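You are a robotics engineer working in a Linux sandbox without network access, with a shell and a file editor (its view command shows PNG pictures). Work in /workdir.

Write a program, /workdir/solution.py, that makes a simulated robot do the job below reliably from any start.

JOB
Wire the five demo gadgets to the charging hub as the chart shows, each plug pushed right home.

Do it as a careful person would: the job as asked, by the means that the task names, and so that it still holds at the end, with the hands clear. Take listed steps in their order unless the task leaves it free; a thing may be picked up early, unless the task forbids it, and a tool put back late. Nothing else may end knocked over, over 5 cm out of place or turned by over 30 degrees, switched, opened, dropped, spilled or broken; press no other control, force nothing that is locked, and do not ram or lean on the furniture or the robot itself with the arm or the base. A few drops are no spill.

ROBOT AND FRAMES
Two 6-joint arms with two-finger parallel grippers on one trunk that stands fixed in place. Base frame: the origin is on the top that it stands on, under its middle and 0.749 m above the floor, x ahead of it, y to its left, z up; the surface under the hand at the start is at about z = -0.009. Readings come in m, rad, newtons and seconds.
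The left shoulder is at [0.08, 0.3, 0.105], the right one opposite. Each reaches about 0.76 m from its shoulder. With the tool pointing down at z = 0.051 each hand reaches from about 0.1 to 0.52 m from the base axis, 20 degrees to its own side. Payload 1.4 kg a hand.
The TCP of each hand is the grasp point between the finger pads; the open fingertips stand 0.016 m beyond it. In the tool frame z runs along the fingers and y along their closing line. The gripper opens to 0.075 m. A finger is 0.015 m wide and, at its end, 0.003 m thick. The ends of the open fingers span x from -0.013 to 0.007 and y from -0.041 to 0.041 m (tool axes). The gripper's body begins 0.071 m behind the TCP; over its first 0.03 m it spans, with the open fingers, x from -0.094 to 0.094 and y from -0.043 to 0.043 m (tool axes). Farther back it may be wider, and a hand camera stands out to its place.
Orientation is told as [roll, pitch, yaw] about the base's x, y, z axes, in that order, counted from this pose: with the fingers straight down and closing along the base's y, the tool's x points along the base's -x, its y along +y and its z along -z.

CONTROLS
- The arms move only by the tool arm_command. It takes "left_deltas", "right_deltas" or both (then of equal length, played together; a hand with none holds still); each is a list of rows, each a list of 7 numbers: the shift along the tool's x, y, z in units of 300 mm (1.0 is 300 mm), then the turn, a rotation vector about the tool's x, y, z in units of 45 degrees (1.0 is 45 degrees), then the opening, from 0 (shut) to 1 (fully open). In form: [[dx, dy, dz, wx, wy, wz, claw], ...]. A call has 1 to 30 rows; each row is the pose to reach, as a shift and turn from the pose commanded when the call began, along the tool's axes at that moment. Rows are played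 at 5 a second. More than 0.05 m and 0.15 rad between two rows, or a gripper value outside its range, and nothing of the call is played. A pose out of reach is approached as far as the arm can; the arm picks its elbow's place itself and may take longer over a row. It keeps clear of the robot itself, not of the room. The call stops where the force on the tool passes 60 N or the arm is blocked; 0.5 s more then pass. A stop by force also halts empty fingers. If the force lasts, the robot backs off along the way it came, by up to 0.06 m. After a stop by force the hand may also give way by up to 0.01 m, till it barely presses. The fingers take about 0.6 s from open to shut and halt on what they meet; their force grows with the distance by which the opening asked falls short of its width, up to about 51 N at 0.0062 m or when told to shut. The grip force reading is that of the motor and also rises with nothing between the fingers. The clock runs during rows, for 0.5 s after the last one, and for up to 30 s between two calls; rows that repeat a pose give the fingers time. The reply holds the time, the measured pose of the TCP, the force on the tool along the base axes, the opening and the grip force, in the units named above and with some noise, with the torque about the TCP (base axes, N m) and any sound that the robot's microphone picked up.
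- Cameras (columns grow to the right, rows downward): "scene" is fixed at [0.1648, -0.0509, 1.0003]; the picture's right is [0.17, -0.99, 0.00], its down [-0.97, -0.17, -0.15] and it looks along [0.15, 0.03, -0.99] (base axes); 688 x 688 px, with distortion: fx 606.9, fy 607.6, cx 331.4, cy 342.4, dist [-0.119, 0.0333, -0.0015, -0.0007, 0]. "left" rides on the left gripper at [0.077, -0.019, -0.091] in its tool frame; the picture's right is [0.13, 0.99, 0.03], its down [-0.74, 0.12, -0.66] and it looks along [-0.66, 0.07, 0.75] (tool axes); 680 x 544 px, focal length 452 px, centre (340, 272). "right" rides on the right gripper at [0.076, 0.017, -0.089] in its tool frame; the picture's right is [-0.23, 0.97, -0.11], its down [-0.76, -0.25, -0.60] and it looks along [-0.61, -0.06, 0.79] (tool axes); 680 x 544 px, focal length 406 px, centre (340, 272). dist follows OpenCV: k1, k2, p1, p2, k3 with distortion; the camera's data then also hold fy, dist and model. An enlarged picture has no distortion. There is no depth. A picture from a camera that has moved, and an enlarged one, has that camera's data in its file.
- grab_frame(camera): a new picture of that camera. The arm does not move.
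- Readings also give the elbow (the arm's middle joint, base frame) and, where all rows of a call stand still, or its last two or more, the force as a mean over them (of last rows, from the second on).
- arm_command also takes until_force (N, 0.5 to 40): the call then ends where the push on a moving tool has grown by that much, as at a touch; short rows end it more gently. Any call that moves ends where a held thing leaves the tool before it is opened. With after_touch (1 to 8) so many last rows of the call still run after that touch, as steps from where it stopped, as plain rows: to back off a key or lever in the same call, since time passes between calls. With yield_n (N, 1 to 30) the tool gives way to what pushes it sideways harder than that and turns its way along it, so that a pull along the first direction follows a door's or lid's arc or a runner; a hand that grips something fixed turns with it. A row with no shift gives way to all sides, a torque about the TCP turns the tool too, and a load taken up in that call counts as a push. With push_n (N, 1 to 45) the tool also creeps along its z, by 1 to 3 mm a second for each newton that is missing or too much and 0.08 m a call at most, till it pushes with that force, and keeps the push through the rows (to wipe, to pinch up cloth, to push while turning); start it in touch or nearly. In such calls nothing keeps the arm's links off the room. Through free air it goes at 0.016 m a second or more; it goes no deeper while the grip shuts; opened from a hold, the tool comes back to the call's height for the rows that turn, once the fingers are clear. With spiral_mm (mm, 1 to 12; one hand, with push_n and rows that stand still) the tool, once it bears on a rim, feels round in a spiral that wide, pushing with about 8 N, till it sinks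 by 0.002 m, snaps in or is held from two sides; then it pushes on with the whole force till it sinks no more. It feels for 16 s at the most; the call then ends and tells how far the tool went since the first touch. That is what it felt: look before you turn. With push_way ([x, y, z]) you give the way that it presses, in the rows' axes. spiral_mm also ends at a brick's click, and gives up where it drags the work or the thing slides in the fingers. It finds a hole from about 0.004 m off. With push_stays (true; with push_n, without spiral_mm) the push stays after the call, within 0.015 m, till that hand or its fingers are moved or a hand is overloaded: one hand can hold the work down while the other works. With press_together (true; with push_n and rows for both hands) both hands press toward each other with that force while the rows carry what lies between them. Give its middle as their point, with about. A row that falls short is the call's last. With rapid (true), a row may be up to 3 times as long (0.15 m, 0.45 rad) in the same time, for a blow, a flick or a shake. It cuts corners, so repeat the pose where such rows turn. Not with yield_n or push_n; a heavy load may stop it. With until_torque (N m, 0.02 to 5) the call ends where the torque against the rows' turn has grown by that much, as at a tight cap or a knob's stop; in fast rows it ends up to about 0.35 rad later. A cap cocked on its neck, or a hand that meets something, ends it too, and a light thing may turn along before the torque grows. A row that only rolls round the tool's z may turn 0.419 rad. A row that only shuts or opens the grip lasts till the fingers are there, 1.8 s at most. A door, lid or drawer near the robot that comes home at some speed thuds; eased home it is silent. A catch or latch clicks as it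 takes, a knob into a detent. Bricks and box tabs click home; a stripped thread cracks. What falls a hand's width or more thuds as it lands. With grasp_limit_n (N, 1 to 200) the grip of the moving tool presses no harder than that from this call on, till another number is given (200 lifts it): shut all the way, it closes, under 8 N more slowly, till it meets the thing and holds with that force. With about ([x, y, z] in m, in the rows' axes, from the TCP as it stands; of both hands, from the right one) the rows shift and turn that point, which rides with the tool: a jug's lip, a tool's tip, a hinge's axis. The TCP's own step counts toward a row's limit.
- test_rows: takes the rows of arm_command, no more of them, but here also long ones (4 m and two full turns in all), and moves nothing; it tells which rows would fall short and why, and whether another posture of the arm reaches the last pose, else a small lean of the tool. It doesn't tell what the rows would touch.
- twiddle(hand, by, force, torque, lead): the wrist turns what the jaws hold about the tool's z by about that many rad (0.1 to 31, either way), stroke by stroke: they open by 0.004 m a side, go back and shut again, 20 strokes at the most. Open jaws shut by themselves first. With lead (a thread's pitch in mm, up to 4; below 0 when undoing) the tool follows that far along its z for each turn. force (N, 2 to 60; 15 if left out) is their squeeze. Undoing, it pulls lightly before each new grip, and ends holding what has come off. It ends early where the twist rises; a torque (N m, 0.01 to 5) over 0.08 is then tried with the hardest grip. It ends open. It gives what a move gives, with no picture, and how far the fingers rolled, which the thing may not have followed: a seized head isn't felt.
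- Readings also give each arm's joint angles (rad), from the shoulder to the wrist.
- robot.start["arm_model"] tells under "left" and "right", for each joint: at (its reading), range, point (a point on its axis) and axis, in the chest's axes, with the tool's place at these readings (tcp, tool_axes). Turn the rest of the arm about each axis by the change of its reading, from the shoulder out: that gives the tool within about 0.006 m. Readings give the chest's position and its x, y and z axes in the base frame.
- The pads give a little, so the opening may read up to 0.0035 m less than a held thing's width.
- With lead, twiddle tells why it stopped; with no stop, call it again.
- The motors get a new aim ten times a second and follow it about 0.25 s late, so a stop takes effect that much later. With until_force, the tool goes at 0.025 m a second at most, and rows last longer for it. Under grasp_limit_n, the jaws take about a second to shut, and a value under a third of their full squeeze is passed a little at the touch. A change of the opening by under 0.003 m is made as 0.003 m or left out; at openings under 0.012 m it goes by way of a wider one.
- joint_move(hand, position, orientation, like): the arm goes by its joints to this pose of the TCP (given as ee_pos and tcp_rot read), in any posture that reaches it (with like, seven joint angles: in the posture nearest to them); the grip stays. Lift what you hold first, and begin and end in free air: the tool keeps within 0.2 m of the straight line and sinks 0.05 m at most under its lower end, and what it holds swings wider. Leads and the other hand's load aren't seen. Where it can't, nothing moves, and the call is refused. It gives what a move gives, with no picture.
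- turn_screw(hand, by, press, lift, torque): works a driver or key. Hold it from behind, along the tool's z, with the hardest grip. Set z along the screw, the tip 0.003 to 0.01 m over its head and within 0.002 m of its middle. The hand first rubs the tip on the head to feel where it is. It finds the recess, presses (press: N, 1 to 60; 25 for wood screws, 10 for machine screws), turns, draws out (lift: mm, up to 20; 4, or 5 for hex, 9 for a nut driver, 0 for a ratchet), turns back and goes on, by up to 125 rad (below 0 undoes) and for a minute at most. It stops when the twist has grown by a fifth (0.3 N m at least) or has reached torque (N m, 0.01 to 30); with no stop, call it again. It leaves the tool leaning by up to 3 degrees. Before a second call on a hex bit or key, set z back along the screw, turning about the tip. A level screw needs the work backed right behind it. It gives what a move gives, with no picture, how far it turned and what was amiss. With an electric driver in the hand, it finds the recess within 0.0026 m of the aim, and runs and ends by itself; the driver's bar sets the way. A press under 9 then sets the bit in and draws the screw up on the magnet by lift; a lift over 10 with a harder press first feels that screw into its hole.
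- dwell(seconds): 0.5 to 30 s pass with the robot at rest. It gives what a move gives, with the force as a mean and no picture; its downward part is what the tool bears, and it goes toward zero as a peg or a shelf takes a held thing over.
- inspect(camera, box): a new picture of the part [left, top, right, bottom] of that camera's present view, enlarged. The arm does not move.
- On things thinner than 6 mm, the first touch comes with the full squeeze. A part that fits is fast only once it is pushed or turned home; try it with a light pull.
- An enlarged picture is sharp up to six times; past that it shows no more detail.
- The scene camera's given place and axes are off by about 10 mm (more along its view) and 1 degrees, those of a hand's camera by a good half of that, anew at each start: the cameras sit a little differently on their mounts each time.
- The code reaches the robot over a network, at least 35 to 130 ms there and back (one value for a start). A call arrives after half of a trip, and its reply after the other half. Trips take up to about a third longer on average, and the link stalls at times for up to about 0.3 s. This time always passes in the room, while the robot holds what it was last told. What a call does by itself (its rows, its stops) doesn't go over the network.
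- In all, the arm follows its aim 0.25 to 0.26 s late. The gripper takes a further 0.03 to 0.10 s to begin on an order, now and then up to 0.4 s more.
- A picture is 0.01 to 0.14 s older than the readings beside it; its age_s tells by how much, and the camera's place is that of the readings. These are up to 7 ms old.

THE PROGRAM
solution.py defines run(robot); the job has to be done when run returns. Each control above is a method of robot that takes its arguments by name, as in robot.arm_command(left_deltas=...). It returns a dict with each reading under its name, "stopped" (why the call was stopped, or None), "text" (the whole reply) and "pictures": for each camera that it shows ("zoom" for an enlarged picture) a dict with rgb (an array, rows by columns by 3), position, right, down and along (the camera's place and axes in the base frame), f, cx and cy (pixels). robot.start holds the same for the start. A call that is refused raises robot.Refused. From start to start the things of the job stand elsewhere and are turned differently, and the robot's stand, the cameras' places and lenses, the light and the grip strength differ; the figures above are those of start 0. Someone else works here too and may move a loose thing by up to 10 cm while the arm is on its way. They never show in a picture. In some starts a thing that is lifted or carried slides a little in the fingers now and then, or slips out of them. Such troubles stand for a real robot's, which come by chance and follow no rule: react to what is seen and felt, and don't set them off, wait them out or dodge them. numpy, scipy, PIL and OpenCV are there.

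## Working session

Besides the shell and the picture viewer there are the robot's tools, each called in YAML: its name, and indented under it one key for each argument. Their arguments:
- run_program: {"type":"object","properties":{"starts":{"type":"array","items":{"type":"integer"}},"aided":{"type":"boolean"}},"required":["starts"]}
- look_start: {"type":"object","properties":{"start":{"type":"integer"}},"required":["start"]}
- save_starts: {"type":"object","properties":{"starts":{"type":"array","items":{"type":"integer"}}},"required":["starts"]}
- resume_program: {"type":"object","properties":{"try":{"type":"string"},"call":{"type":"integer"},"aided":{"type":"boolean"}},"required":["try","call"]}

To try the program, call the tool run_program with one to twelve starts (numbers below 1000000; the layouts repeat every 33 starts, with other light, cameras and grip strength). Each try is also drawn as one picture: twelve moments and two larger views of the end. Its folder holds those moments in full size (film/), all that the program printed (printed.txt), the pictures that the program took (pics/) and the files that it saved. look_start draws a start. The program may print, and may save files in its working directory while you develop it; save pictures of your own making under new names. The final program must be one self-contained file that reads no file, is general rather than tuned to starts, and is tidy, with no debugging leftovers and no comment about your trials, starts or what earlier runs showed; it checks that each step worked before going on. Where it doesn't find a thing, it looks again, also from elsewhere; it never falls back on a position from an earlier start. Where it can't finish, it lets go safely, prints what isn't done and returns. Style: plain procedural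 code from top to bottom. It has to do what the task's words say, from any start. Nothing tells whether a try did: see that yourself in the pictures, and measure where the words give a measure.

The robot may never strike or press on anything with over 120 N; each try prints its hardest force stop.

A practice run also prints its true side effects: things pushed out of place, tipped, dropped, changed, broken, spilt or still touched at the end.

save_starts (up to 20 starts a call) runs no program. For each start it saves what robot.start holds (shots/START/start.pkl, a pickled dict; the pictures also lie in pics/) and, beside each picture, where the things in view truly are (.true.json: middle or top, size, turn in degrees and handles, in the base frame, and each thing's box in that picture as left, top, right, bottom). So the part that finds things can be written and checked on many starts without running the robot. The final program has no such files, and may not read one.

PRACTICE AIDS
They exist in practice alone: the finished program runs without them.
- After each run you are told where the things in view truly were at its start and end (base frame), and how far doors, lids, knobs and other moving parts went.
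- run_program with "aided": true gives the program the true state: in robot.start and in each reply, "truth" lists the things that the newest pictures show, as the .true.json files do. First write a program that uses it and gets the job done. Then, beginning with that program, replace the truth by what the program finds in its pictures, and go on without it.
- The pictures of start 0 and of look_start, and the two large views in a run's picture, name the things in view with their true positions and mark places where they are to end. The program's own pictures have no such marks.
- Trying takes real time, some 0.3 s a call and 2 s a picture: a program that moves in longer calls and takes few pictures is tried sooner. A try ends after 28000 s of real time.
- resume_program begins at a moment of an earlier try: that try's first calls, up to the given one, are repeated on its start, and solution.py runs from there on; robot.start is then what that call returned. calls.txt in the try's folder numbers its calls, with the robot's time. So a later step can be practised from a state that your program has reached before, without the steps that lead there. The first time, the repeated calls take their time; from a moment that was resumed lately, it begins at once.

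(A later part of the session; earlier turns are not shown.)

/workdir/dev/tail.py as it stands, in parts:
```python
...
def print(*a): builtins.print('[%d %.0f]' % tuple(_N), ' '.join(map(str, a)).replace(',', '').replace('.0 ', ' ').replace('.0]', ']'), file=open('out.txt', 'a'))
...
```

```bash
cd /workdir && ./final.sh /tmp/final.py; python3 dev/lint.py /tmp/final.py; wc /tmp/final.py; cat src/c_cam.py src/d_scene.py src/e_rig.py | grep -v '# DEV'
```

```text
  2110  14083 107620 /tmp/final.py
# ---------------------------------------------------------------- pictures

def project(picture, points):
    """Pixel places of base-frame points."""
    v = np.asarray(points, float) - picture["position"]
    depth = np.maximum(v @ picture["along"], 1e-3)
    x, y = v @ picture["right"] / depth, v @ picture["down"] / depth
    if "dist" in picture:
        k1, k2, p1, p2, k3 = picture["dist"]
        r = x * x + y * y
        s = 1 + r * (k1 + r * (k2 + r * k3))
        x, y = x * s + 2 * p1 * x * y + p2 * (r + 2 * x * x), y * s + p1 * (r + 2 * y * y) + 2 * p2 * x * y
    return np.stack([picture["cx"] + picture["f"] * x, picture["cy"] + picture.get("fy", picture["f"]) * y], -1)


def rays(picture, pixels):
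    """Directions through the pixels of a picture without distortion."""
    xy = (np.asarray(pixels, float) - [picture["cx"], picture["cy"]]) / picture["f"]
    return unit(picture["along"] + xy[..., :1] * picture["right"] + xy[..., 1:] * picture["down"])


def sample(image, pixels):
    pixels = pixels.astype(np.float32)
    return cv2.remap(image, pixels[..., 0], pixels[..., 1], cv2.INTER_LINEAR)


def grid(origin, row_axis, rows, column_axis, columns):
    """Points of a plane, laid out as the pixels of a picture."""
    return origin + rows[:, None, None] * row_axis + columns[None, :, None] * column_axis


def camera_axes(picture):
    return np.column_stack([picture["right"], picture["down"], picture["along"]])


def moved(picture, pose):
    """The picture with its camera carried along by a pose."""
    position, axes = chain(pose, (picture["position"], camera_axes(picture)))
    return dict(picture, position=position, right=axes[:, 0], down=axes[:, 1], along=axes[:, 2])


def enlarge(robot, camera, view, centre, zoom):
    size = np.array(view["rgb"].shape[1::-1])
    corner = np.clip(centre - size / zoom / 2, 0, size - size / zoom)
    box = np.round(np.r_[corner, corner + size / zoom]).astype(int)
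    return robot.inspect(camera=camera, box=box.tolist())["pictures"]["zoom"]


def look(arm, target=None, zoom=1):
    """A picture from the hand, with the hand's pose (p, R) and its camera's place both corrected."""
    robot, name, mount = arm["robot"], arm["name"], arm["camera"]
    correction = arm["lean"] @ arm["camera shift"], arm["lean"]
    if target is None:
        picture = robot.grab_frame(camera=name)["pictures"][name]
    else:
        view = moved(mount, chain((arm["p"], arm["R"]), correction))
        picture = enlarge(robot, name, view, project(view, target), zoom)
    tool = chain((picture["position"], camera_axes(picture)), inverse((mount["position"], camera_axes(mount))))
    p, R = offset_pose(arm, tool, arm["errors"])
    picture = moved(moved(picture, inverse(tool)), chain((p, R), correction))
    return dict(picture, p=p, R=R @ arm["lean"], gap=arm["gap"])


def take_tiles(world, points, pixel_size):
    """Enlarged pictures from above that together cover the points at about that size of pixel."""
    view = moved(world["view"], world["view's error"])
    size = np.array(view["rgb"].shape[1::-1])
    points = points.reshape(-1, 3)
    zoom = np.clip(np.median((points - view["position"]) @ view["along"]) / view["f"] / pixel_size, 1.05, 6)
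    left = project(view, points)
    left = left[((left > 0) & (left < size)).all(1)]
    span, tiles = 0.94 * size / zoom, []
    while len(left):
        top = left[:, 1].min()
        centre = np.array([left[left[:, 1] < top + span[1], 0].min(), top]) + span / 2
        tiles.append(moved(enlarge(world["robot"], "scene", view, centre, zoom), world["view's error"]))
        left = left[(np.abs(left - centre) > span / 2 + 0.01).any(1)]
    return tiles


def mosaic(tiles, points):
    """Colours at a grid of points, from tiles brought to one exposure; 0 where none shows them."""
    image = np.zeros(points.shape, np.float32)
    covered = np.zeros(points.shape[:2], bool)
    for tile in tiles:
        pixels = project(tile, points)
        inside = ((pixels > 1) & (pixels < np.array(tile["rgb"].shape[1::-1]) - 2)).all(-1)
        part = sample(tile["rgb"].astype(np.float32), pixels)
        if (inside & covered).sum() > 200:
            part *= image[inside & covered].mean(0) / part[inside & covered].mean(0)
        image[inside & ~covered] = part[inside & ~covered]
        covered |= inside
    return image


# ---------------------------------------------------------------- the table, seen from above

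def hue_and_saturation(image):
    """Hue in degrees and saturation, with the colour cast of the grey things taken out."""
    image = image.astype(np.float32)
    some = image[::4, ::4].reshape(-1, 3)
    grey = some[(np.ptp(some, axis=1) < 0.27 * some.max(1)) & (some.max(1) > 30) & (some.max(1) < 250)]
    if len(grey):
        image = image / np.median(grey / grey.mean(1, keepdims=True), axis=0)
    hue, saturation, value = cv2.split(cv2.cvtColor(image, cv2.COLOR_RGB2HSV))
    return hue, saturation * value / (value + 12)


def colour_masks(image, hues, palest=0.2):
    """For each hue, how surely each pixel has it (0 to 1)."""
    hue, saturation = hue_and_saturation(image)
    vivid = np.clip(saturation / palest - 1, 0, 1)
    return np.array([vivid * np.clip((26 - np.abs((hue - h + 180) % 360 - 180)) / 8, 0, 1) for h in hues], np.float32)


def find_hub(tiles):
    """The rig's frame, from the five white digits on the dark hub.

    Its origin is on the table under the middle port; its axes run into the ports, to the left and up.
    """
    points = grid(UP * 0.03, np.eye(3)[0], np.arange(0.55, 0.22, -MM), np.eye(3)[1], np.arange(0.4, -0.4, -MM))
    grey = mosaic(tiles, points).min(2)
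    level = np.median(grey[grey > 0])
    ground = cv2.morphologyEx(cv2.GaussianBlur(grey, (0, 0), 1), cv2.MORPH_OPEN, np.ones((13, 13)))
    marks = cv2.GaussianBlur(np.maximum(grey - ground, 0), (0, 0), 3) / level
    around = (cv2.blur(grey, (27, 27)) * 729 - cv2.blur(grey, (17, 17)) * 289) / 440
    peaks = (marks == cv2.dilate(marks, np.ones((15, 15)))) & (marks > 0.1) & (around < 0.95 * level)
    spots, strength = points[peaks][:, :2], marks[peaks]
    best, row = 0, None
    for a in spots:
        for b in spots:
            for steps, first in ((4, 0), (3, 0), (3, -1)):
                step = (b - a) / steps
                if not (0.035 < np.hypot(*step) < 0.049 and -step[1] > 0.85 * np.hypot(*step)):
                    continue
                apart = np.linalg.norm((a + np.outer(np.arange(5) + first, step))[:, None] - spots, axis=2)
                nearest, found = apart.argmin(1), apart.min(1) < 0.0035
                score = strength[nearest] @ found
                if found.sum() >= 4 and score > best:
                    best, row = score, (np.arange(-2, 3)[found], spots[nearest][found])
    if row is None:
        return None
    step, centre = np.polyfit(*row, 1)
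    heading = np.arctan2(step[0], -step[1])
    axes = turn(UP * heading)
    return {"origin": np.r_[centre, -0.004] - 0.013 * axes[:, 0], "axes": axes, "heading": heading,
            "pitch": np.hypot(*step)}


def table_cells(points):
    """Places of points in the table map, as (column, row)."""
    return (TABLE_MAP[0, 0] - points)[..., 1::-1] / MM


def read_map(layer, points):
    cells = table_cells(points)
    return ndimage.map_coordinates(layer, [cells[..., 1], cells[..., 0]], order=1)


def patch(centre, heading, along, across):
    """Points of a level rectangle; along and across are given in mm."""
    axes = turn(UP * heading)
    return grid(centre, axes[:, 0], np.asarray(along) * MM, axes[:, 1], np.asarray(across) * MM)


def plug_template():
    """Weights that favour a plug's body with the cord behind it and nothing of its colour round it."""
    along, across = np.mgrid[-32:21, -14:15]
    across = np.abs(across)
    parts = [((np.abs(along) <= 11) & (across <= 5), 1.0), ((along < -13) & (across <= 1), 0.6),
             ((along > 14) & (across <= 7), -0.6), ((along < -15) & (across >= 5) & (across <= 8), -0.5),
             ((np.abs(along) <= 11) & (across >= 10), -0.4)]
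    return sum(weight * part / part.sum() for part, weight in parts).astype(np.float32)


def match_plug(layer, spot):
    """Score, middle and heading of the plug that best explains the colour round a spot."""
    template, best = plug_template(), (-1, None, None)
    for heading in np.arange(0, 360, 5) * DEG:
        points = patch(spot, heading, np.arange(-40, 29), np.arange(-20, 21))
        scores = cv2.matchTemplate(sample(layer, table_cells(points)), template, cv2.TM_CCORR)
        row, column = np.unravel_index(scores.argmax(), scores.shape)
        if scores[row, column] > best[0]:
            best = scores[row, column], points[row + 32, column + 14], heading
    return best


def measure_plug(own, centre, heading):
    """Middle, heading and width of a plug from the two flanks of its body."""
    along, across = np.arange(-8, 9), np.arange(-11, 11.1, 0.5)
    for _ in range(2):
        cover = read_map(own, patch(centre, heading, along, across)) > 0.5
        widths = cover.sum(1)
        full = widths >= np.percentile(widths, 70) - 2
        middles = cover @ across / np.maximum(widths, 1)
        slope = np.polyfit(along[full], middles[full], 1)[0] if np.ptp(along[full]) > 10 else 0.0
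        centre = patch(centre, heading, [0], [np.median(middles[full] - slope * along[full])])[0, 0]
        heading = wrap(heading + np.clip(slope, -0.15, 0.15))
    return centre, heading, widths[full].mean() * 0.5 * MM


def trace_cord(own, others, centre, heading):
    """Points 5 mm apart along a plug's cord, as far as it is seen, and how many of them show its colour alone."""
    points, seen, hidden, length = [patch(centre, heading, [-20], [0])[0, 0]], 0, 0, 1
    turns = np.arange(-165, 166, 5) * DEG
    ahead = cv2.circle(own.copy(), table_cells(centre).round().astype(int), 17, 0, -1)
    while len(points) < 64 and hidden < 9:
        ways = -np.column_stack([np.cos(heading + turns), np.sin(heading + turns), 0 * turns])
        probes = points[-1] + ways[:, None] * (np.arange(3, 12, 2) * MM)[:, None]
        shown, crossed = read_map(ahead, probes).mean(1), read_map(others, probes).mean(1)
        k = np.argmax(shown + 0.3 * crossed - np.minimum(0.25 * turns ** 2, 0.35))
        heading += turns[k]
        points.append(points[-1] + 5 * MM * ways[k])
        cv2.line(ahead, *table_cells(np.array([points[-3:][0], points[-2]])).round().astype(int), 0, 5)
        hidden = 0 if shown[k] > 0.4 else hidden + (1 if crossed[k] > 0.3 else 3)
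        length = length if hidden else len(points)
        seen += shown[k] > 0.4 and read_map(own, patch(points[-1], heading, [0], [-5, 5])).max() < 0.3
    return np.array(points[:length]), seen


def find_plugs(own, others, eye):
    """The plugs of one colour in the table map, the most convincing first."""
    smooth = cv2.GaussianBlur(own, (0, 0), 4)
    peaks = (smooth == cv2.dilate(smooth, np.ones((13, 13)))) & (smooth > 0.5)
    layer = cv2.GaussianBlur(own + 0.35 * others, (0, 0), 1.5)
    plugs = []
    for spot in TABLE_MAP[peaks][np.argsort(-smooth[peaks])[:16]]:
        score, centre, heading = match_plug(layer, spot)
        if score < 0.9:
            continue
        centre, heading, width = measure_plug(own, centre, heading)
        cord, seen = trace_cord(own, others, centre, heading)
        slant = abs((eye - centre) @ turn(UP * heading)[:, 1]) / (eye - centre)[2]
        if seen >= 6:
            plugs.append({"centre": centre, "heading": heading, "width": width - 0.005 * slant, "cord": cord,
                          "score": score + 0.006 * min(seen, 42)})
    plugs.sort(key=lambda plug: -plug["score"])
    return [plug for k, plug in enumerate(plugs)
            if all(np.linalg.norm(plug["centre"] - other["centre"]) > 0.014 for other in plugs[:k])]


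def hidden_plug(cord):
    """Stands for a plug that can't be seen: it is taken to lie where this cord begins."""
    return {"centre": cord[0], "heading": heading_of(cord[0] - cord[3]), "width": 0, "cord": cord[4:], "score": 0}


def longest_cord(own, others):
    """Points along the longest stretch of a cord, for a lead of which no plug is seen."""
    labels = cv2.connectedComponents((own * (np.abs(TABLE_MAP[..., 1]) < 0.33) > 0.5).astype(np.uint8))[1]
    traces = [([], 0)]
    for label in 1 + np.argsort(-np.bincount(labels.ravel())[1:])[:4]:
        points = TABLE_MAP[labels == label]
        end = points[np.linalg.norm(points - points.mean(0), axis=1).argmax()]
        heading = heading_of(end - points[np.linalg.norm(points - end, axis=1) < 0.015].mean(0))
        traces.append(trace_cord(own, others, patch(end, heading, [20], [0])[0, 0], heading))
    return max(traces, key=lambda trace: trace[1])[0]


def lead_layers(tiles, rig, hues):
    """Table maps of the leads' colours, without the riser and without broad coloured things."""
    image = mosaic(tiles, TABLE_MAP)
    shares = 255 * image / (image.sum(2, keepdims=True) + 1)
    ground = cv2.medianBlur(shares.astype(np.uint8), 61)
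    distinct = np.abs(shares - ground).sum(2) > 20
    in_front = (TABLE_MAP - rig["origin"]) @ rig["axes"][:, 0] < 0.06
    return colour_masks(image, hues) * (distinct & in_front)


def lead_hues(tiles, rig, printed):
    """The hues of the leads on the table that are nearest to those printed on the chart."""
    hue, saturation = hue_and_saturation(mosaic(tiles, TABLE_MAP))
    hues = []
    for shade, layer in zip(printed, lead_layers(tiles, rig, printed)):
        apart = (hue[(layer > 0) & (saturation > 0.4) & (np.abs(TABLE_MAP[..., 1]) < 0.28)] - shade + 180) % 360 - 180
        hues.append(shade + np.median(apart) if len(apart) > 100 else shade)
    return hues
# ---------------------------------------------------------------- hub and gadgets, seen from a hand

def gripper_mask(picture, margin):
    """Where the hand's own fingers and body fill its camera's picture."""
    mask = np.zeros(picture["rgb"].shape[:2], np.uint8)
    parts = [[(x, y, z) for x in (-95, 7) for y in (-50, 50) for z in (-66, -120)]]
    for side in (-1, 1):
        sections = [[(x, side * (picture["gap"] / MM / 2 + y), z) for x in (front, 6.5) for y in (0, thick)]
                    for z, front, thick in ((16, -7, 3), (-10, -32, 8), (-54, -94, 26), (-68, -94, 26))]
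        parts += [a + b for a, b in zip(sections, sections[1:])]
    for part in parts:
        pixels = project(picture, picture["p"] + MM * np.array(part) @ picture["R"].T)
        cv2.fillConvexPoly(mask, cv2.convexHull(np.clip(pixels, -2e4, 2e4).astype(np.int32)), 1)
    return cv2.dilate(mask, np.ones((3, 3)), iterations=int(margin * picture["f"] / 0.13))


def cord_mask(picture):
    """Where cords and plugs, or other broad and vivid things, are in a close picture."""
    image = cv2.GaussianBlur(picture["rgb"], (0, 0), 1.5)
    vivid = (hue_and_saturation(image)[1] > 0.35).astype(np.uint8)
    _, labels, stats, _ = cv2.connectedComponentsWithStats(vivid)
    long = stats[:, [cv2.CC_STAT_WIDTH, cv2.CC_STAT_HEIGHT]].max(1) > 0.1 * picture["f"]
    return cv2.dilate(vivid * long[labels], np.ones((7, 7)))


def lean_of_hand(picture, rig):
    """Turn vector from the hand's attitude as read to its true one, from the rig's level and upright edges."""
    ends = cv2.createLineSegmentDetector().detect(cv2.cvtColor(picture["rgb"], cv2.COLOR_RGB2GRAY))[0]
    ends = np.zeros((0, 2, 2)) if ends is None else ends.reshape(-1, 2, 2)
    length = np.linalg.norm(ends[:, 0] - ends[:, 1], axis=1)
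    column, row = np.clip(ends.mean(1).astype(int), 0, np.array(picture["rgb"].shape[1::-1]) - 1).T
    use = (length > 14) & (gripper_mask(picture, 0.003)[row, column] == 0)
    ends, length = ends[use], length[use]
    a, b = rays(picture, ends[:, 0]), rays(picture, ends[:, 1])
    normal, middle = unit(np.cross(a, b)), unit(a + b)
    eye, way = (picture["position"] - rig["origin"]) @ rig["axes"], middle @ rig["axes"]
    hit = eye + way * (0.06 - eye[0]) / np.maximum(way[:, :1], 0.01)
    allowed = np.column_stack([(hit[:, 2] < 0.045) & (np.abs(hit[:, 1]) < 0.27)] * 2 + [hit[:, 2] > 0.0])
    spread = np.hypot(0.15 * DEG, 1.6 / length ** 1.5)[:, None]
    foreshortening = np.sqrt(np.maximum(1 - way ** 2, 0.1))

    def misfit(w, slack):
        angles = np.abs(normal @ turn(w).T @ rig["axes"]) / foreshortening
        errors = np.where(allowed, angles / np.hypot(spread, slack), 99).min(1)
        return np.r_[np.sqrt(length / 30) * errors / np.sqrt(1 + errors ** 2 / 3), w / (3 * DEG)]

    w = np.zeros(3)
    for slack in np.array([3, 1.5, 0.7, 0.3, 0]) * DEG:
        w = optimize.least_squares(misfit, w, args=(slack,), x_scale=DEG).x
    return w


def socket_edge(kind):
    """Points round a socket's opening in eight stretches, and the outward direction at each, as (left, up)."""
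    half = SOCKET_SIZE[kind] / 2
    if kind == "round":
        angles = (np.arange(40).reshape(8, 5) - 2) * 9 * DEG
        normals = np.dstack([np.cos(angles), np.sin(angles)])
        return half * normals, normals
    points = [[(x, side) for x in third] for side in (1, -1) for third in np.linspace(-0.85, 0.85, 15).reshape(3, 5)]
    points += [[(side, y) for y in np.linspace(-0.6, 0.6, 5)] for side in (1, -1)]
    return half * np.array(points), np.trunc(points)


def socket_scores(image, step, kind, scales, unseen=False):
    """How well a socket's light rim fits at each pixel of a squared-up face, and at which scale."""
    light = np.log(cv2.GaussianBlur(image.mean(2), (0, 0), 1) + 10)
    slope = np.dstack(np.gradient(light)[::-1])
    steepness = np.linalg.norm(slope, axis=2) + 1e-6
    points, normals = socket_edge(kind)
    rises = [np.tanh(steepness / 0.04) * np.maximum(slope @ n.astype(np.float32) / steepness, 0) ** 3
             for n in normals[:, 2]]
    rises = np.where(unseen, np.float32(0.5), rises)
    scores = []
    for scale in scales:
        shifts = -np.round(points * scale / step).astype(int)
        stretches = np.sort([np.mean([np.roll(rise, shift, (1, 0)) for shift in stretch], 0)
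                             for rise, stretch in zip(rises, shifts)], axis=0)
        scores.append(0.6 * stretches.mean(0) + 0.4 * stretches[:2].mean(0))
    return np.max(scores, 0), scales[np.argmax(scores, 0)]


def find_socket(picture, rig, kind, scale, expected, reach, hidden=None):
    """Place of a socket near the expected one, and how well it fits.

    Its distance is taken from its size or, where a mask tells what the fingers hide of it, left as expected.
    """
    across, step = rig["axes"][:, 1], 0.15 * MM
    span = np.arange(-reach - 0.009, reach + 0.009, step)
    face = grid(expected, UP, span, across, span)
    image, pixels, whole = picture["rgb"].astype(np.float32), project(picture, face), hidden is None
    hidden = cord_mask(picture) if whole else hidden | cord_mask(picture)
    sizes = scale * (np.arange(0.85, 1.17, 0.03) if whole else np.ones(1))
    scores, scales = socket_scores(sample(image, pixels), step, kind, sizes, sample(hidden, pixels) > 0)
    scores[np.linalg.norm(face - expected, axis=2) > reach] = 0
    best = np.unravel_index(scores.argmax(), scores.shape)
    centre, seen_scale = face[best], scales[best]
    points, normals = socket_edge(kind)
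    offsets = np.arange(-0.5, 0.51, 0.02) * MM
    grey = cv2.GaussianBlur(image.mean(2), (0, 0), 0.7)
    design = np.column_stack([normals[:, 2], (points * normals).sum(2)[:, 2] / points.max() * whole])
    for _ in range(2):
        flat = (points * seen_scale).reshape(40, 1, 2) + normals.reshape(40, 1, 2) * offsets[:, None]
        pixels = project(picture, centre + flat @ [across, UP])
        profiles = sample(grey, pixels).reshape(8, 5, -1).mean(1)
        found = offsets[ndimage.gaussian_filter1d(profiles, 3, order=1).argmax(1)]
        weights = (sample(hidden, pixels).reshape(8, -1).mean(1) < 0.3) / 0.05
        x = optimize.least_squares(lambda x: np.r_[(design @ x - found / MM) * weights, x], np.zeros(3),
                                   loss="soft_l1").x * MM
        centre, seen_scale = centre + x[:2] @ [across, UP], seen_scale + x[2] / points.max()
    return picture["position"] + (centre - picture["position"]) * scale / seen_scale, scores[best]


def on_face(rig, eye, seen, point):
    """Where the line of sight meets the face through the point."""
    inward = rig["axes"][:, 0]
    return eye + (seen - eye) * ((point - eye) @ inward) / ((seen - eye) @ inward)


def find_ports(picture, rig):
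    """Place of the hub's middle port, from the row of five, and how well the row fits."""
    step = 0.25 * MM
    face = grid(rig["origin"] + UP * PORT_HEIGHT, UP, np.arange(-0.05, 0.05, step),
                rig["axes"][:, 1], np.arange(-0.18, 0.18, step))
    image = sample(picture["rgb"].astype(np.float32), project(picture, face))
    unseen = ndimage.minimum_filter(image.max(2), (20, 50)) == 0
    best = (None, 0)
    for nearness in np.arange(0.8, 1.25, 0.04):
        scores, _ = socket_scores(image, step, "large", np.array([nearness * rig["pitch"] / PORT_PITCH]))
        scores = cv2.GaussianBlur(cv2.dilate(scores, np.ones((5, 5))), (0, 0), 1)
        scores[unseen] = 0.45
        least, most = (int((nearness + change) * rig["pitch"] / step) for change in (-0.02, 0.02))
        for pitch in range(least, most + 1):
            row = np.mean([np.roll(scores, k * pitch, 1) for k in range(-2, 3)], 0)
            if row.max() > best[1]:
                seen = face[np.unravel_index(row.argmax(), row.shape)]
                best = picture["position"] + (seen - picture["position"]) * rig["pitch"] / (pitch * step), row.max()
    return best
```

```bash
cd /workdir && cat src/f_hand.py src/g_chart.py src/h_true.py src/i_survey.py | grep -v '# DEV'
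```

```text
def body_points(size):
    """Corners of a plug's body: a bevelled box with rounded long edges, about its middle."""
    length, width, height, radius = size[:4]
    angles = np.concatenate([np.linspace(k * 90, k * 90 + 90, 5) for k in range(4)]) * DEG
    corners = np.repeat([[1, 1], [-1, 1], [-1, -1], [1, -1]], 5, axis=0) * (np.array([width, height]) / 2 - radius)
    ways = np.column_stack([np.cos(angles), np.sin(angles)])
    rings = ((0, 0.4 * radius), (0.4 * radius, 0), (length - 0.15 * radius, 0), (length, 0.15 * radius))
    return np.vstack([np.column_stack([np.full(20, x - length / 2), corners + (radius - cut) * ways])
                      for x, cut in rings])


def outline(picture, body, p, R):
    """Evenly spaced points of the body's outline (plug frame) and the outward direction at each (picture)."""
    pixels = project(picture, p + body @ R.T)
    order = cv2.convexHull(pixels.astype(np.float32), returnPoints=False)[:, 0]
    order = np.r_[order, order[0]]
    edges = np.diff(pixels[order], axis=0)
    run = np.r_[0, np.cumsum(np.linalg.norm(edges, axis=1))]
    where = np.interp((np.arange(100) + 0.5) / 100 * run[-1], run, np.arange(len(run)))
    k, share = where.astype(int), (where % 1)[:, None]
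    return body[order[k]] * (1 - share) + body[order[k + 1]] * share, unit(edges[k][:, ::-1] * [1, -1])


def colour_edges(image, mask, pixels, normals, reach):
    """How far along each normal the colour ends, and whether it clearly does."""
    steps = np.arange(-reach - 4, reach + 5)
    cover = sample(mask, pixels[:, None] + normals[:, None] * steps[:, None])
    k = np.cumsum(cover - 0.5, axis=1)[:, 4:-5].argmax(1) + 4
    near = np.take_along_axis(cover, k[:, None] + np.arange(-3, 5), axis=1)
    clear = (near[:, :3].mean(1) > 0.55) & (near[:, -3:].mean(1) < 0.45)
    shift = steps[k] + 0.5
    colours = sample(image, pixels[:, None] + normals[:, None] * (shift[:, None] + np.arange(-5, 4))[..., None])
    inner, outer = colours[:, :2].mean(1, keepdims=True), colours[:, -2:].mean(1, keepdims=True)
    shares = ((colours - outer) * (inner - outer)).sum(2) / (((inner - outer) ** 2).sum(2) + 1)
    shift += np.clip(shares, 0, 1).sum(1) - 5.5
    found = pixels + normals * shift[:, None]
    return shift, clear & ((found > 5) & (found < np.array(mask.shape[::-1]) - 6)).all(1)


def fit_outline(picture, mask, reaches, size, start, prior, spread, hidden=None):
    """Pose of a plug from its outline, and the share of the outline that agrees.

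    The prior pose holds within the spread: three lengths and three angles along the prior's own axes.
    Where the hidden mask is set, only the plug's rear end can be seen.
    """
    image, body = picture["rgb"].astype(np.float32), body_points(size)
    per_mm = picture["f"] * MM / ((start[0] - picture["position"]) @ picture["along"])
    x = np.r_[prior[1].T @ (start[0] - prior[0]), turn_vector(prior[1].T @ start[1])] / spread

    def pose(x):
        return prior[0] + prior[1] @ (x * spread)[:3], prior[1] @ turn((x * spread)[3:])

    def gaps(x):
        p, R = pose(x)
        return ((project(picture, p + points @ R.T) - targets) * normals).sum(1) / per_mm

    def misfit(x, slack):
        errors = gaps(x)[clear] / slack
        return np.r_[errors / np.sqrt(1 + errors ** 2 / 2), x]

    for reach in reaches:
        p, R = pose(x)
        points, normals = outline(picture, body, p, R)
        pixels = project(picture, p + points @ R.T)
        shift, clear = colour_edges(image, mask, pixels, normals, int(reach * per_mm) + 1)
        if hidden is not None:
            clear &= (sample(hidden, pixels[None])[0] == 0) | (points[:, 0] < 1.5 * MM - size[0] / 2)
        targets = pixels + normals * shift[:, None]
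        x = x + optimize.least_squares(lambda change: misfit(x + change, 0.3 * reach), np.zeros(6), max_nfev=15).x
    return (*pose(x), np.mean(clear & (np.abs(gaps(x)) < 0.25)))


def fit_plug(picture, hue, *details):
    """The best of the fits from far and from near, with and without the plug's glow on the things beside it."""
    mask, faintest = (colour_masks(picture["rgb"], [hue], palest)[0] for palest in (0.13, 0.07))
    chroma = np.ptp(cv2.GaussianBlur(picture["rgb"], (0, 0), 1), axis=2).astype(np.float32)
    chroma /= np.percentile(np.r_[chroma[mask > 0.9], 1], 75) + 1
    gloss = np.ones((int(0.02 * picture["f"]) * 2 + 1, 1))
    body = np.minimum(cv2.morphologyEx(mask * np.clip(8 * chroma - 1.5, 0, 1), cv2.MORPH_CLOSE, gloss), faintest)
    fits = [fit_outline(picture, each, FIT_REACHES[first:], *details) for each in (body, mask) for first in (0, 3)]
    return max(fits, key=lambda fit: fit[2])


def thickest_spot(picture, mask, crossing, expected, radius):
    """Where a plug-sized patch of the colour lies near the expected place, at that place's distance."""
    distance = np.linalg.norm(expected - picture["position"])
    per_m = picture["f"] / distance
    joined = cv2.morphologyEx(mask, cv2.MORPH_CLOSE, np.ones((int(0.0035 * per_m) * 2 + 1,) * 2))
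    solid = (mask > 0.5) | ((joined > 0.5) & (cv2.dilate(crossing, np.ones((7, 7))) > 0.5))
    depth = cv2.distanceTransform(np.pad(solid, 1).astype(np.uint8), cv2.DIST_L2, 5)[1:-1, 1:-1]
    count, _, stats, middles = cv2.connectedComponentsWithStats((depth > 0.004 * per_m).astype(np.uint8))
    apart = np.linalg.norm(middles[1:] - project(picture, expected), axis=1) / per_m
    apart[stats[1:, cv2.CC_STAT_AREA] > (0.025 * per_m) ** 2] = np.inf
    if count < 2 or apart.min() > radius:
        return None
    return picture["position"] + distance * rays(picture, middles[1 + apart.argmin()])


def fingertip_offset(pictures, gap):
    """Shift of the camera (tool axes) that puts the fingertips where they really are.

    The pictures show the same open fingers against different parts of the table.
    """
    step = 0.15 * MM
    plane = grid(FINGERTIP, UP, np.arange(-0.035, 0.045, step), np.eye(3)[1], np.arange(-0.06, 0.06, step))
    dark = np.ones(plane.shape[:2], np.uint8)
    for picture in pictures:
        value = cv2.GaussianBlur(picture["rgb"].max(2), (0, 0), 1)
        limit = np.percentile(value, [4, 65]) @ [0.55, 0.45]
        dark &= sample((value < limit).astype(np.uint8), project(picture, picture["p"] + plane @ picture["R"].T))
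    dark = cv2.morphologyEx(dark, cv2.MORPH_OPEN, np.ones((7, 7)))
    beyond = cv2.dilate(np.roll(dark, -1, 0), np.ones((15, 51)), anchor=(25, 0))
    tips = []
    for column, row in cv2.connectedComponentsWithStats(dark & ~beyond)[3][1:].astype(int):
        end, finger = (dark[max(row - rows, 0):row + 1, max(column - 40, 0):column + 41] for rows in (9, 70))
        if end.any(0).sum() * step < 0.005 and finger.shape == (71, 81) and finger.any(1).all():
            tips.append(plane[row, column - 40] + [0, step * np.nonzero(end)[1].mean(), 0])
    pairs = [(a, b) for a, b in itertools.combinations(tips, 2)
             if abs(a[2] - b[2]) < 0.003 and abs(a[1] - b[1]) > 0.7 * gap]
    if len(pairs) != 1:
        return None
    tips = pairs[0]
    scale = (gap + FINGERTIP_THICKNESS) / np.linalg.norm(tips[0] - tips[1])
    eye = (pictures[0]["position"] - pictures[0]["p"]) @ pictures[0]["R"]
    offset = FINGERTIP - (eye + scale * (np.mean(tips, 0) - eye))
    return offset if np.linalg.norm(offset) < 0.03 else None


# ---------------------------------------------------------------- chart and labels

def word_shape(ink):
    """The lettering in a picture of ink strengths, stretched to a fixed size; None if there is none."""
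    ink = cv2.normalize(cv2.GaussianBlur(ink, (0, 0), 0.8), None, 0, 255, cv2.NORM_MINMAX).astype(np.uint8)
    labels = cv2.connectedComponents(cv2.threshold(ink, 0, 1, cv2.THRESH_OTSU)[1])[1]
    rim = np.r_[0, labels[0], labels[-1], labels[:, 0], labels[:, -1]]
    letters = ~np.isin(labels, rim) & (np.bincount(labels.ravel())[labels] > 30)
    if letters.sum() < 100:
        return None
    words = cv2.connectedComponents(cv2.dilate(letters.astype(np.uint8), np.ones((1, 27))))[1] * letters
    rows, columns = np.nonzero(words == np.bincount(words[letters]).argmax())
    word = ink[rows.min():rows.max() + 1, columns.min():columns.max() + 1].astype(np.float32)
    word = cv2.GaussianBlur(cv2.resize(word, (160, 20), interpolation=cv2.INTER_AREA), (0, 0), 1.5)
    return unit((word - word.mean()).ravel())


def read_chart(picture, rig, palest):
    """The hue of each row's lead and the gadget's name beside it, from the top down; None if it isn't all seen."""
    hue, saturation = hue_and_saturation(cv2.GaussianBlur(picture["rgb"], (0, 0), 1))
    _, labels, stats, _ = cv2.connectedComponentsWithStats((saturation > palest).astype(np.uint8))
    eye, bars = (picture["position"] - rig["origin"]) @ rig["axes"], []
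    for label in 1 + np.flatnonzero(stats[1:, cv2.CC_STAT_AREA] > 300):
        pixels = np.argwhere(labels == label)[:, ::-1]
        middle = pixels.mean(0)
        _, spread, (way, _) = np.linalg.svd(pixels - middle, full_matrices=False)
        ends = middle + np.outer(np.percentile((pixels - middle) @ way, [0.3, 99.7]), way)
        sight = rays(picture, ends) @ rig["axes"]
        hits = eye + sight * (CHART[0] - eye[0]) / np.maximum(sight[:, :1], 0.01)
        if spread[0] > 12 * spread[1] and np.ptp(hits[:, 1]) > 0.12:
            shade = np.angle(np.exp(1j * DEG * hue[labels == label]).mean()) / DEG
            bars.append((-hits[:, 2].mean(), shade, ends[np.argsort(-hits[:, 1])]))
    if len(bars) < 5:
        return None
    _, hues, ends = zip(*sorted(bars, key=lambda bar: bar[0])[:5])
    drawn = np.array([[x, 80.0 * row] for row in range(5) for x in (0.0, 400.0)])
    warp = cv2.findHomography(drawn, np.vstack(ends))[0]
    if warp is None or np.abs(cv2.perspectiveTransform(drawn[None], warp) - np.vstack(ends)).max() > 5:
        return None
    names = []
    for row in range(5):
        place = np.dstack(np.meshgrid(np.arange(408.0, 760), np.arange(-42.0, 32) + 80 * row))
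        paper = sample(picture["rgb"].mean(2, dtype=np.float32) + 1, cv2.perspectiveTransform(place, warp))
        ink = 1 - (paper + 1) / (cv2.morphologyEx(paper, cv2.MORPH_CLOSE, np.ones((21, 21))) + 1)
        names.append(word_shape(ink) if paper[:, :330].min() > 0 else None)
    return None if any(name is None for name in names) else (hues, np.array(names))


def read_label(picture, rig, socket):
    """The name on the coloured label under a gadget's socket."""
    step = 0.25 * MM
    face = grid(socket + rig["axes"] @ LABEL, -UP, np.arange(-0.012, 0.012, step),
                -rig["axes"][:, 1], np.arange(-0.05, 0.05, step))
    _, saturation = hue_and_saturation(picture["rgb"])
    pixels = project(picture, face)
    count, labels, stats, _ = cv2.connectedComponentsWithStats((sample(saturation, pixels) > 0.35).astype(np.uint8))
    if count < 2 or stats[1:, cv2.CC_STAT_WIDTH].max() * step < 0.06:
        return None
    corners = cv2.convexHull(cv2.findNonZero((labels == 1 + stats[1:, cv2.CC_STAT_WIDTH].argmax()).astype(np.uint8)))
    inside = cv2.erode(cv2.fillConvexPoly(np.zeros(labels.shape, np.uint8), corners, 1), np.ones((7, 7))) > 0
    paleness = sample(picture["rgb"].min(2).astype(np.float32), pixels)
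    ink = cv2.morphologyEx(cv2.GaussianBlur(paleness, (0, 0), 0.7), cv2.MORPH_TOPHAT, np.ones((13, 13)))
    return word_shape(np.where(inside, ink, np.percentile(ink[inside], 30))) if inside.any() else None
# ---------------------------------------------------------------- truing up the arms

def vivid_points(image, places):
    """The places of a picture's strongly coloured pixels, and their hues as points on a circle."""
    hue, saturation = hue_and_saturation(cv2.GaussianBlur(image, (0, 0), 0.7))
    vivid = saturation > 0.4
    return places[vivid], 0.06 * np.column_stack([np.cos(hue[vivid] * DEG), np.sin(hue[vivid] * DEG)])


def on_table(eye, sights, height):
    return eye + sights * (height - eye[2]) / np.minimum(sights[:, 2:], -0.05)


def joint_errors(rig, tiles, views):
    """Match the leads in the hands' pictures (a list for each arm) to the leads as seen from above.

    Returns the errors of the arms' joint readings and the pose that corrects the camera above.
    """
    def among_leads(points):
        u, v, _ = ((points - rig["origin"]) @ rig["axes"]).T
        return (u < 0.02) & (np.abs(v) < 0.33) & (points[:, 0] > 0.1)

    points, hues = vivid_points(mosaic(tiles, TABLE_MAP), TABLE_MAP)
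    tree, above, seen = KDTree(np.c_[points[:, :2], hues]), tiles[0]["position"], []
    for k, (arm, pictures) in enumerate(views):
        for picture in pictures:
            pixels, hues = vivid_points(picture["rgb"], np.indices(picture["rgb"].shape[1::-1]).T)
            sights = rays(picture, pixels)
            use = np.flatnonzero(among_leads(on_table(picture["position"], sights, 0)) & (sights[:, 2] < -0.5))
            use = use[::len(use) // 300 + 1]
            seen.append((k, arm, picture, sights[use], hues[use]))

    def misfit(x, reach):
        errors, (table, swivel), shift = np.split(x * CALIBRATION_SPREAD, [14, 16])
        misses = []
        for k, arm, picture, sights, hues in seen:
            hand = picture["p"], picture["R"]
            p, R = chain(offset_pose(arm, hand, errors[7 * k:7 * k + 7]), inverse(hand))
            eye = p + R @ picture["position"]
            places = (on_table(eye, sights @ R.T, table) * [1, 1, 0] - shift) @ turn(UP * swivel)
            places = on_table(above, places - above, 0)[:, :2]
            apart = np.linalg.norm(places - points[tree.query(np.c_[places, hues])[1], :2], axis=1)
            misses.append(apart * -sights[:, 2] * 0.3 / (eye[2] - table))
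        return np.r_[0.15 * np.sqrt(np.log1p((np.concatenate(misses) / reach) ** 2)) * (reach / 0.002) ** 0.5, x]

    x = np.zeros(len(CALIBRATION_SPREAD))
    for reach in (0.02, 0.008, 0.003):
        x = optimize.least_squares(lambda x: misfit(x - 10, reach), x + 10, diff_step=reach, max_nfev=15).x - 10
    errors, (_, swivel), shift = np.split(x * CALIBRATION_SPREAD, [14, 16])
    return errors.reshape(2, 7), (shift, turn(UP * swivel))


def table_views(world, arm):
    """Pictures of the table from the hand, in several postures."""
    pictures = []
    for x, y, heading, tilt in VIEWPOINTS:
        pose = np.array([x, y * arm["side"], 0.14]), attitude(heading * DEG * arm["side"], tilt * DEG)
        if clearance(world, arm, [pose], FULL_OPENING)[0] > 0.035 and travel(world, arm, pose, FULL_OPENING):
            pictures.append(look(arm))
    park(world, arm)
    return pictures


def true_up(arm, errors):
    """From now on, allow for these errors of the joint readings in all of the arm's poses."""
    arm["aim"] = offset_pose(arm, arm["aim"], errors)
    arm["p"], arm["R"] = offset_pose(arm, (arm["p"], arm["R"]), errors)
    arm["range"] = arm["range"] + errors[:, None]
    arm["errors"] = errors
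# ---------------------------------------------------------------- taking stock

def calibrate_hand(world, arm):
    """Find where the fingertips really are in the hand camera's view."""
    pictures = []
    for x, y in ((0.19, 0.14), (0.19, 0.08), (0.22, 0.18), (0.16, 0.12), (0.15, 0.06), (0.2, 0.22)):
        travel(world, arm, (np.array([x, y * arm["side"], 0.11]), attitude(-90 * DEG * arm["side"], 5 * DEG)), 0.04)
        pictures.append(look(arm, place_of(arm, FINGER_HEEL), 1.8))
        shift = fingertip_offset(pictures[-2:], arm["gap"]) if len(pictures) > 1 else None
        if shift is not None:
            arm["camera shift"] = shift
            return True
    return False


def take_lean(arm, rig):
    """Correct the hand's attitude by the rig's edges, and return the picture of them."""
    arm["lean"] = np.eye(3)
    picture = look(arm)
    arm["leans"].append(picture["R"].T @ lean_of_hand(picture, rig))
    arm["lean"] = turn(np.median(arm["leans"], 0))
    rotation = picture["R"] @ arm["lean"] @ picture["R"].T
    return moved(picture, (picture["p"] - rotation @ picture["p"], rotation))


def face_rig(world, arm, place, tilt):
    """Go to about this place in the rig's frame, looking into the sockets."""
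    rig = world["rig"]
    for aside in np.arange(0, 0.2, 0.01) * arm["side"]:
        pose = chain((rig["origin"], rig["axes"]), (np.add(place, [0, aside, 0]), attitude(-aside / 0.25, tilt)))
        if joint_margin(arm, *pose) > 0.15:
            break
    travel(world, arm, pose, 0.04)


def inspect_gadget(arm, rig, expected):
    """Place and kind of the socket near the expected place, and the name under it; None if there is none."""
    picture = look(arm, expected - 0.012 * UP, 2.8)
    found = {kind: find_socket(picture, rig, kind, 1, expected, 0.016) for kind in ("small", "round")}
    kind = max(found, key=lambda kind: found[kind][1])
    socket = on_face(rig, picture["position"], found[kind][0], expected)
    name = read_label(picture, rig, socket)
    if found[kind][1] < 0.65 or name is None:
        return None
    scale = np.linalg.norm(socket - picture["position"]) / np.linalg.norm(found[kind][0] - picture["position"])
    return {"socket": socket, "kind": kind, "scale": scale, "names": [name]}


def survey(world, arm, attempt):
    """Find the hub as this arm reckons places, and the three gadgets on its side."""
    rig, side = world["rig"], int(arm["side"])
    face_rig(world, arm, [-0.085 + 0.01 * attempt, (0.04 + 0.02 * attempt) * side, 0.105], 33 * DEG)
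    port, score = find_ports(take_lean(arm, rig), rig)
    if score < 0.5:
        return False
    face_rig(world, arm, [-0.07, (GADGET_SOCKET[1] - 0.015 * attempt) * side, 0.125], 48 * DEG)
    take_lean(arm, rig)
    for miscount in (0, 1, -1):
        origin = port + rig["axes"] @ [0, miscount * rig["pitch"], -PORT_HEIGHT]
        for k in (side, 2 * side, 0):
            gadget = inspect_gadget(arm, rig, origin + rig["axes"] @ (GADGET_SOCKET * [1, k, 1]))
            if gadget is None:
                break
            names = gadget["names"] + world["gadgets"].get(k, {}).get("names", [])
            world["gadgets"][k] = dict(gadget, socket=(gadget["socket"] - origin) @ rig["axes"], names=names)
        else:
            arm["origin"] = origin
            return True
    return False


def chart_pictures(world):
    """One picture of the chart after another: from above, then from the hands."""
    rig, view = world["rig"], world["view"]
    middle = rig["origin"] + rig["axes"] @ CHART
    for zoom in (1.4, 1.05):
        yield enlarge(world["robot"], "scene", view, project(view, middle), zoom)
    for x, aside, tilt in ((0.25, -0.04, 68), (0.22, -0.08, 60), (0.2, 0, 75), (0.2, -0.04, 52)):
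        for arm in world["arms"]:
            p = np.array([x, 0.16 * arm["side"], 0.3])
            travel(world, arm, (p, attitude(heading_of(middle + [0, aside, 0] - p), tilt * DEG)), FULL_OPENING)
            picture = look(arm)
            park(world, arm)
            yield picture


def find_chart(world):
    """The hue of each row's lead, and the gadget whose label bears the name beside it; None if it can't be read."""
    gadgets, likeness = list(world["gadgets"].values()), -1
    for picture in chart_pictures(world):
        for chart in filter(None, (read_chart(picture, world["rig"], palest) for palest in (0.3, 0.4, 0.5, 0.22))):
            seen = [[np.max(np.dot(gadget["names"], name)) for gadget in gadgets] for name in chart[1]]
            likeness = np.maximum(likeness, seen)
            rows, chosen = optimize.linear_sum_assignment(-likeness)
            if np.sort(likeness[rows, chosen])[1] > 0.55:
                return chart[0], [gadgets[k] for k in chosen]
    return None


def list_jobs(rig, gadgets):
    """One job for each plug: its lead, the kind of plug and its socket in the rig's frame."""
    jobs = []
    for row, gadget in enumerate(gadgets):
        port = np.array([0, (2 - row) * rig["pitch"], PORT_HEIGHT])
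        for end, kind, socket in (("hub", "large", port), ("gadget", gadget["kind"], gadget["socket"])):
            jobs.append({"name": f"the {end} end of lead {row + 1}", "lead": row, "kind": kind,
                         "socket": socket, "plug": None, "done": False, "turns": 0, "misses": []})
    return jobs


def locate_hub(world):
    """Find the hub from above. Returns the pictures that show it, or None."""
    for pixel_size in (0.7 * MM, 0.5 * MM):
        tiles = take_tiles(world, TABLE_MAP[60:480:10, 150:-150:10], pixel_size)
        rig = find_hub(tiles)
        if rig:
            world["rig"] = rig
            return tiles
    return None


def take_stock(world):
    """Find the hub, the gadgets and what the chart asks for. Returns what could not be found, if anything."""
    for arm in world["arms"]:
        move(arm, np.array([0.25, arm["p"][1], 0.17]), attitude(0, 15 * DEG))
        park(world, arm)
    tiles, views = locate_hub(world), []
    if not tiles:
        return "the hub"
    for arm in world["arms"]:
        if not calibrate_hand(world, arm):
            return f"the {arm['name']} hand's fingertips"
        views.append((arm, table_views(world, arm)))
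    rig = world["rig"]
    errors, correction = joint_errors(rig, tiles, views)
    for arm, own in zip(world["arms"], errors):
        true_up(arm, own)
    world["view's error"], tiles = correction, [moved(tile, correction) for tile in tiles]
    rig.update(find_hub(tiles) or {})
    note_scale(world, "large", rig["pitch"] / PORT_PITCH, 0.008)
    for first in (0, 1):
        for arm in world["arms"]:
            if not any(survey(world, arm, attempt) for attempt in range(first, 4)):
                return "the sockets"
            park(world, arm)
        chart = find_chart(world)
        if chart:
            break
    else:
        return "the chart"
    for gadget in world["gadgets"].values():
        note_scale(world, gadget["kind"], gadget["scale"], 0.025)
    world["hues"] = lead_hues(tiles, rig, chart[0])
    world["table"] = rig["origin"][2] = np.mean([arm["origin"][2] for arm in world["arms"]])
    world["jobs"] = list_jobs(rig, chart[1])
    return None
```

```bash
cd /workdir && python3 - <<'E'
import glob,re
rows=[]
for f in sorted(glob.glob('runs/04[69]_*/out.txt')+glob.glob('runs/03[5-9]_*/out.txt')+glob.glob('runs/04[01]_*/out.txt')):
    L=open(f).read().splitlines(); order=''
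    for i,l in enumerate(L):
        if 'ORDER' in l: order=l.split('ORDER')[1]
        m=re.search(r"\[(\d+) .*JOB (\w+) (\w+) turn (\d+).*\('([a-z ]+)' '(\w+)' ([\d.]+)",l)
        if m:
            nxt=[x for x in L[i+1:i+12] if 'cord gap' in x]
            rows.append((float(m[7]),f.split('/')[1],m[1],m[2],m[3],m[4],m[5],order,nxt[0].split('gap')[1] if nxt and m[5]=='tug' else ''))
print(len(rows), len({r[1] for r in rows}))
import numpy as np
for a in('plug in','shift','tug','drag','hand over'):
    c=np.array([r[0] for r in rows if r[6]==a]); print(a,len(c),np.percentile(c,[10,50,90,97]).round(1))
for r in rows:
    if r[0]>4.3: print(*r)
E
```

```text
975 51
plug in 534 [0.  0.  1.1 2.2]
shift 294 [1.2 1.6 2.4 3.4]
tug 104 [2.6 3.3 4.7 6.1]
drag 23 [2.7 3.4 4.2 4.7]
hand over 20 [0.2 0.7 1.8 4.6]
4.84 035_start20 507 purple small 1 shift  rl 4 ps 1.0 
5.09 035_start20 575 purple large 0 tug  rl 1.4 pl -3.3  0.7
4.72 035_start24 207 green large 2 tug  yl 1.4 rl 5.5 gl -4.4 bs 3.8 ps 1.5  0.0
4.92 035_start24 253 green large 4 tug  yl 1.4 rl 5.5 gl 1.1 bs 3.9 ps 1.5  0.0
5.43 035_start24 473 green large 6 drag  rl 5.5 gl 1.7 bs 5.6 ps 4.0 
22.57 035_start24 943 green large 8 shift  gl 7.0 
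4.7 035_start24 967 blue large 1 tug  gl 3.1 bl -3.7  1.7
4.51 035_start27 183 blue large 1 tug  yl -2.2 rl 5.3 gl 3.9 bl -6.2 ps -0.7  1.5
4.6 035_start32 600 red small 3 tug  rl 4.1 rs -3.2 gl -2 bl 0.7 ps 3.7  1.6
6.19 040_start38 267 blue small 0 tug  yl 10.9 rl 8.6 gr 3.9 bs 3.1 ps 11.6  2.6
6.6 040_start38 295 blue small 1 tug  yl 10.8 rl 8.6 gr 3.8 bs 1.9 ps 11.6  2.2
4.4 040_start38 361 green round 1 shift  yl 8 rl 6 gr 4.4 ps 8.7 
4.65 040_start50 338 purple small 0 tug  rl 4.3 ps 0.1  1.6
4.67 040_start57 86 green large 0 shift  yl 1.5 rl 5.5 gl -3.3 bl -2.6 pl -3.2 ps 0.8 
4.36 046_start34 617 purple large 0 tug  pl -0.2  1.8
4.39 046_start34 631 purple large 1 tug  pl -1.7  1.8
5.03 046_start48 744 purple small 7 tug  ps 5.3  1.8
4.79 049_start62 366 blue small 0 tug  gr 3.4 bs 2.7 ps 7.1  2.3
4.33 049_start62 393 blue small 1 hand over  gr 3.7 bs 0.7 ps 6.7 
4.92 049_start62 426 blue small 3 hand over  gr 3.6 bs 2 ps 6.7 
5.7 049_start71 349 blue small 0 tug  yl 9.8 rl 8.5 gr 4.8 bs 2.6 ps 10.7  0.0
7.74 049_start71 375 blue small 1 tug  yl 9.7 rl 8.5 gr 4.8 bs 1.3 ps 10.1  2.5
6.2 049_start71 629 yellow round 3 tug  yr 3.3 rl 4.8 ps 5.5  1.8
```

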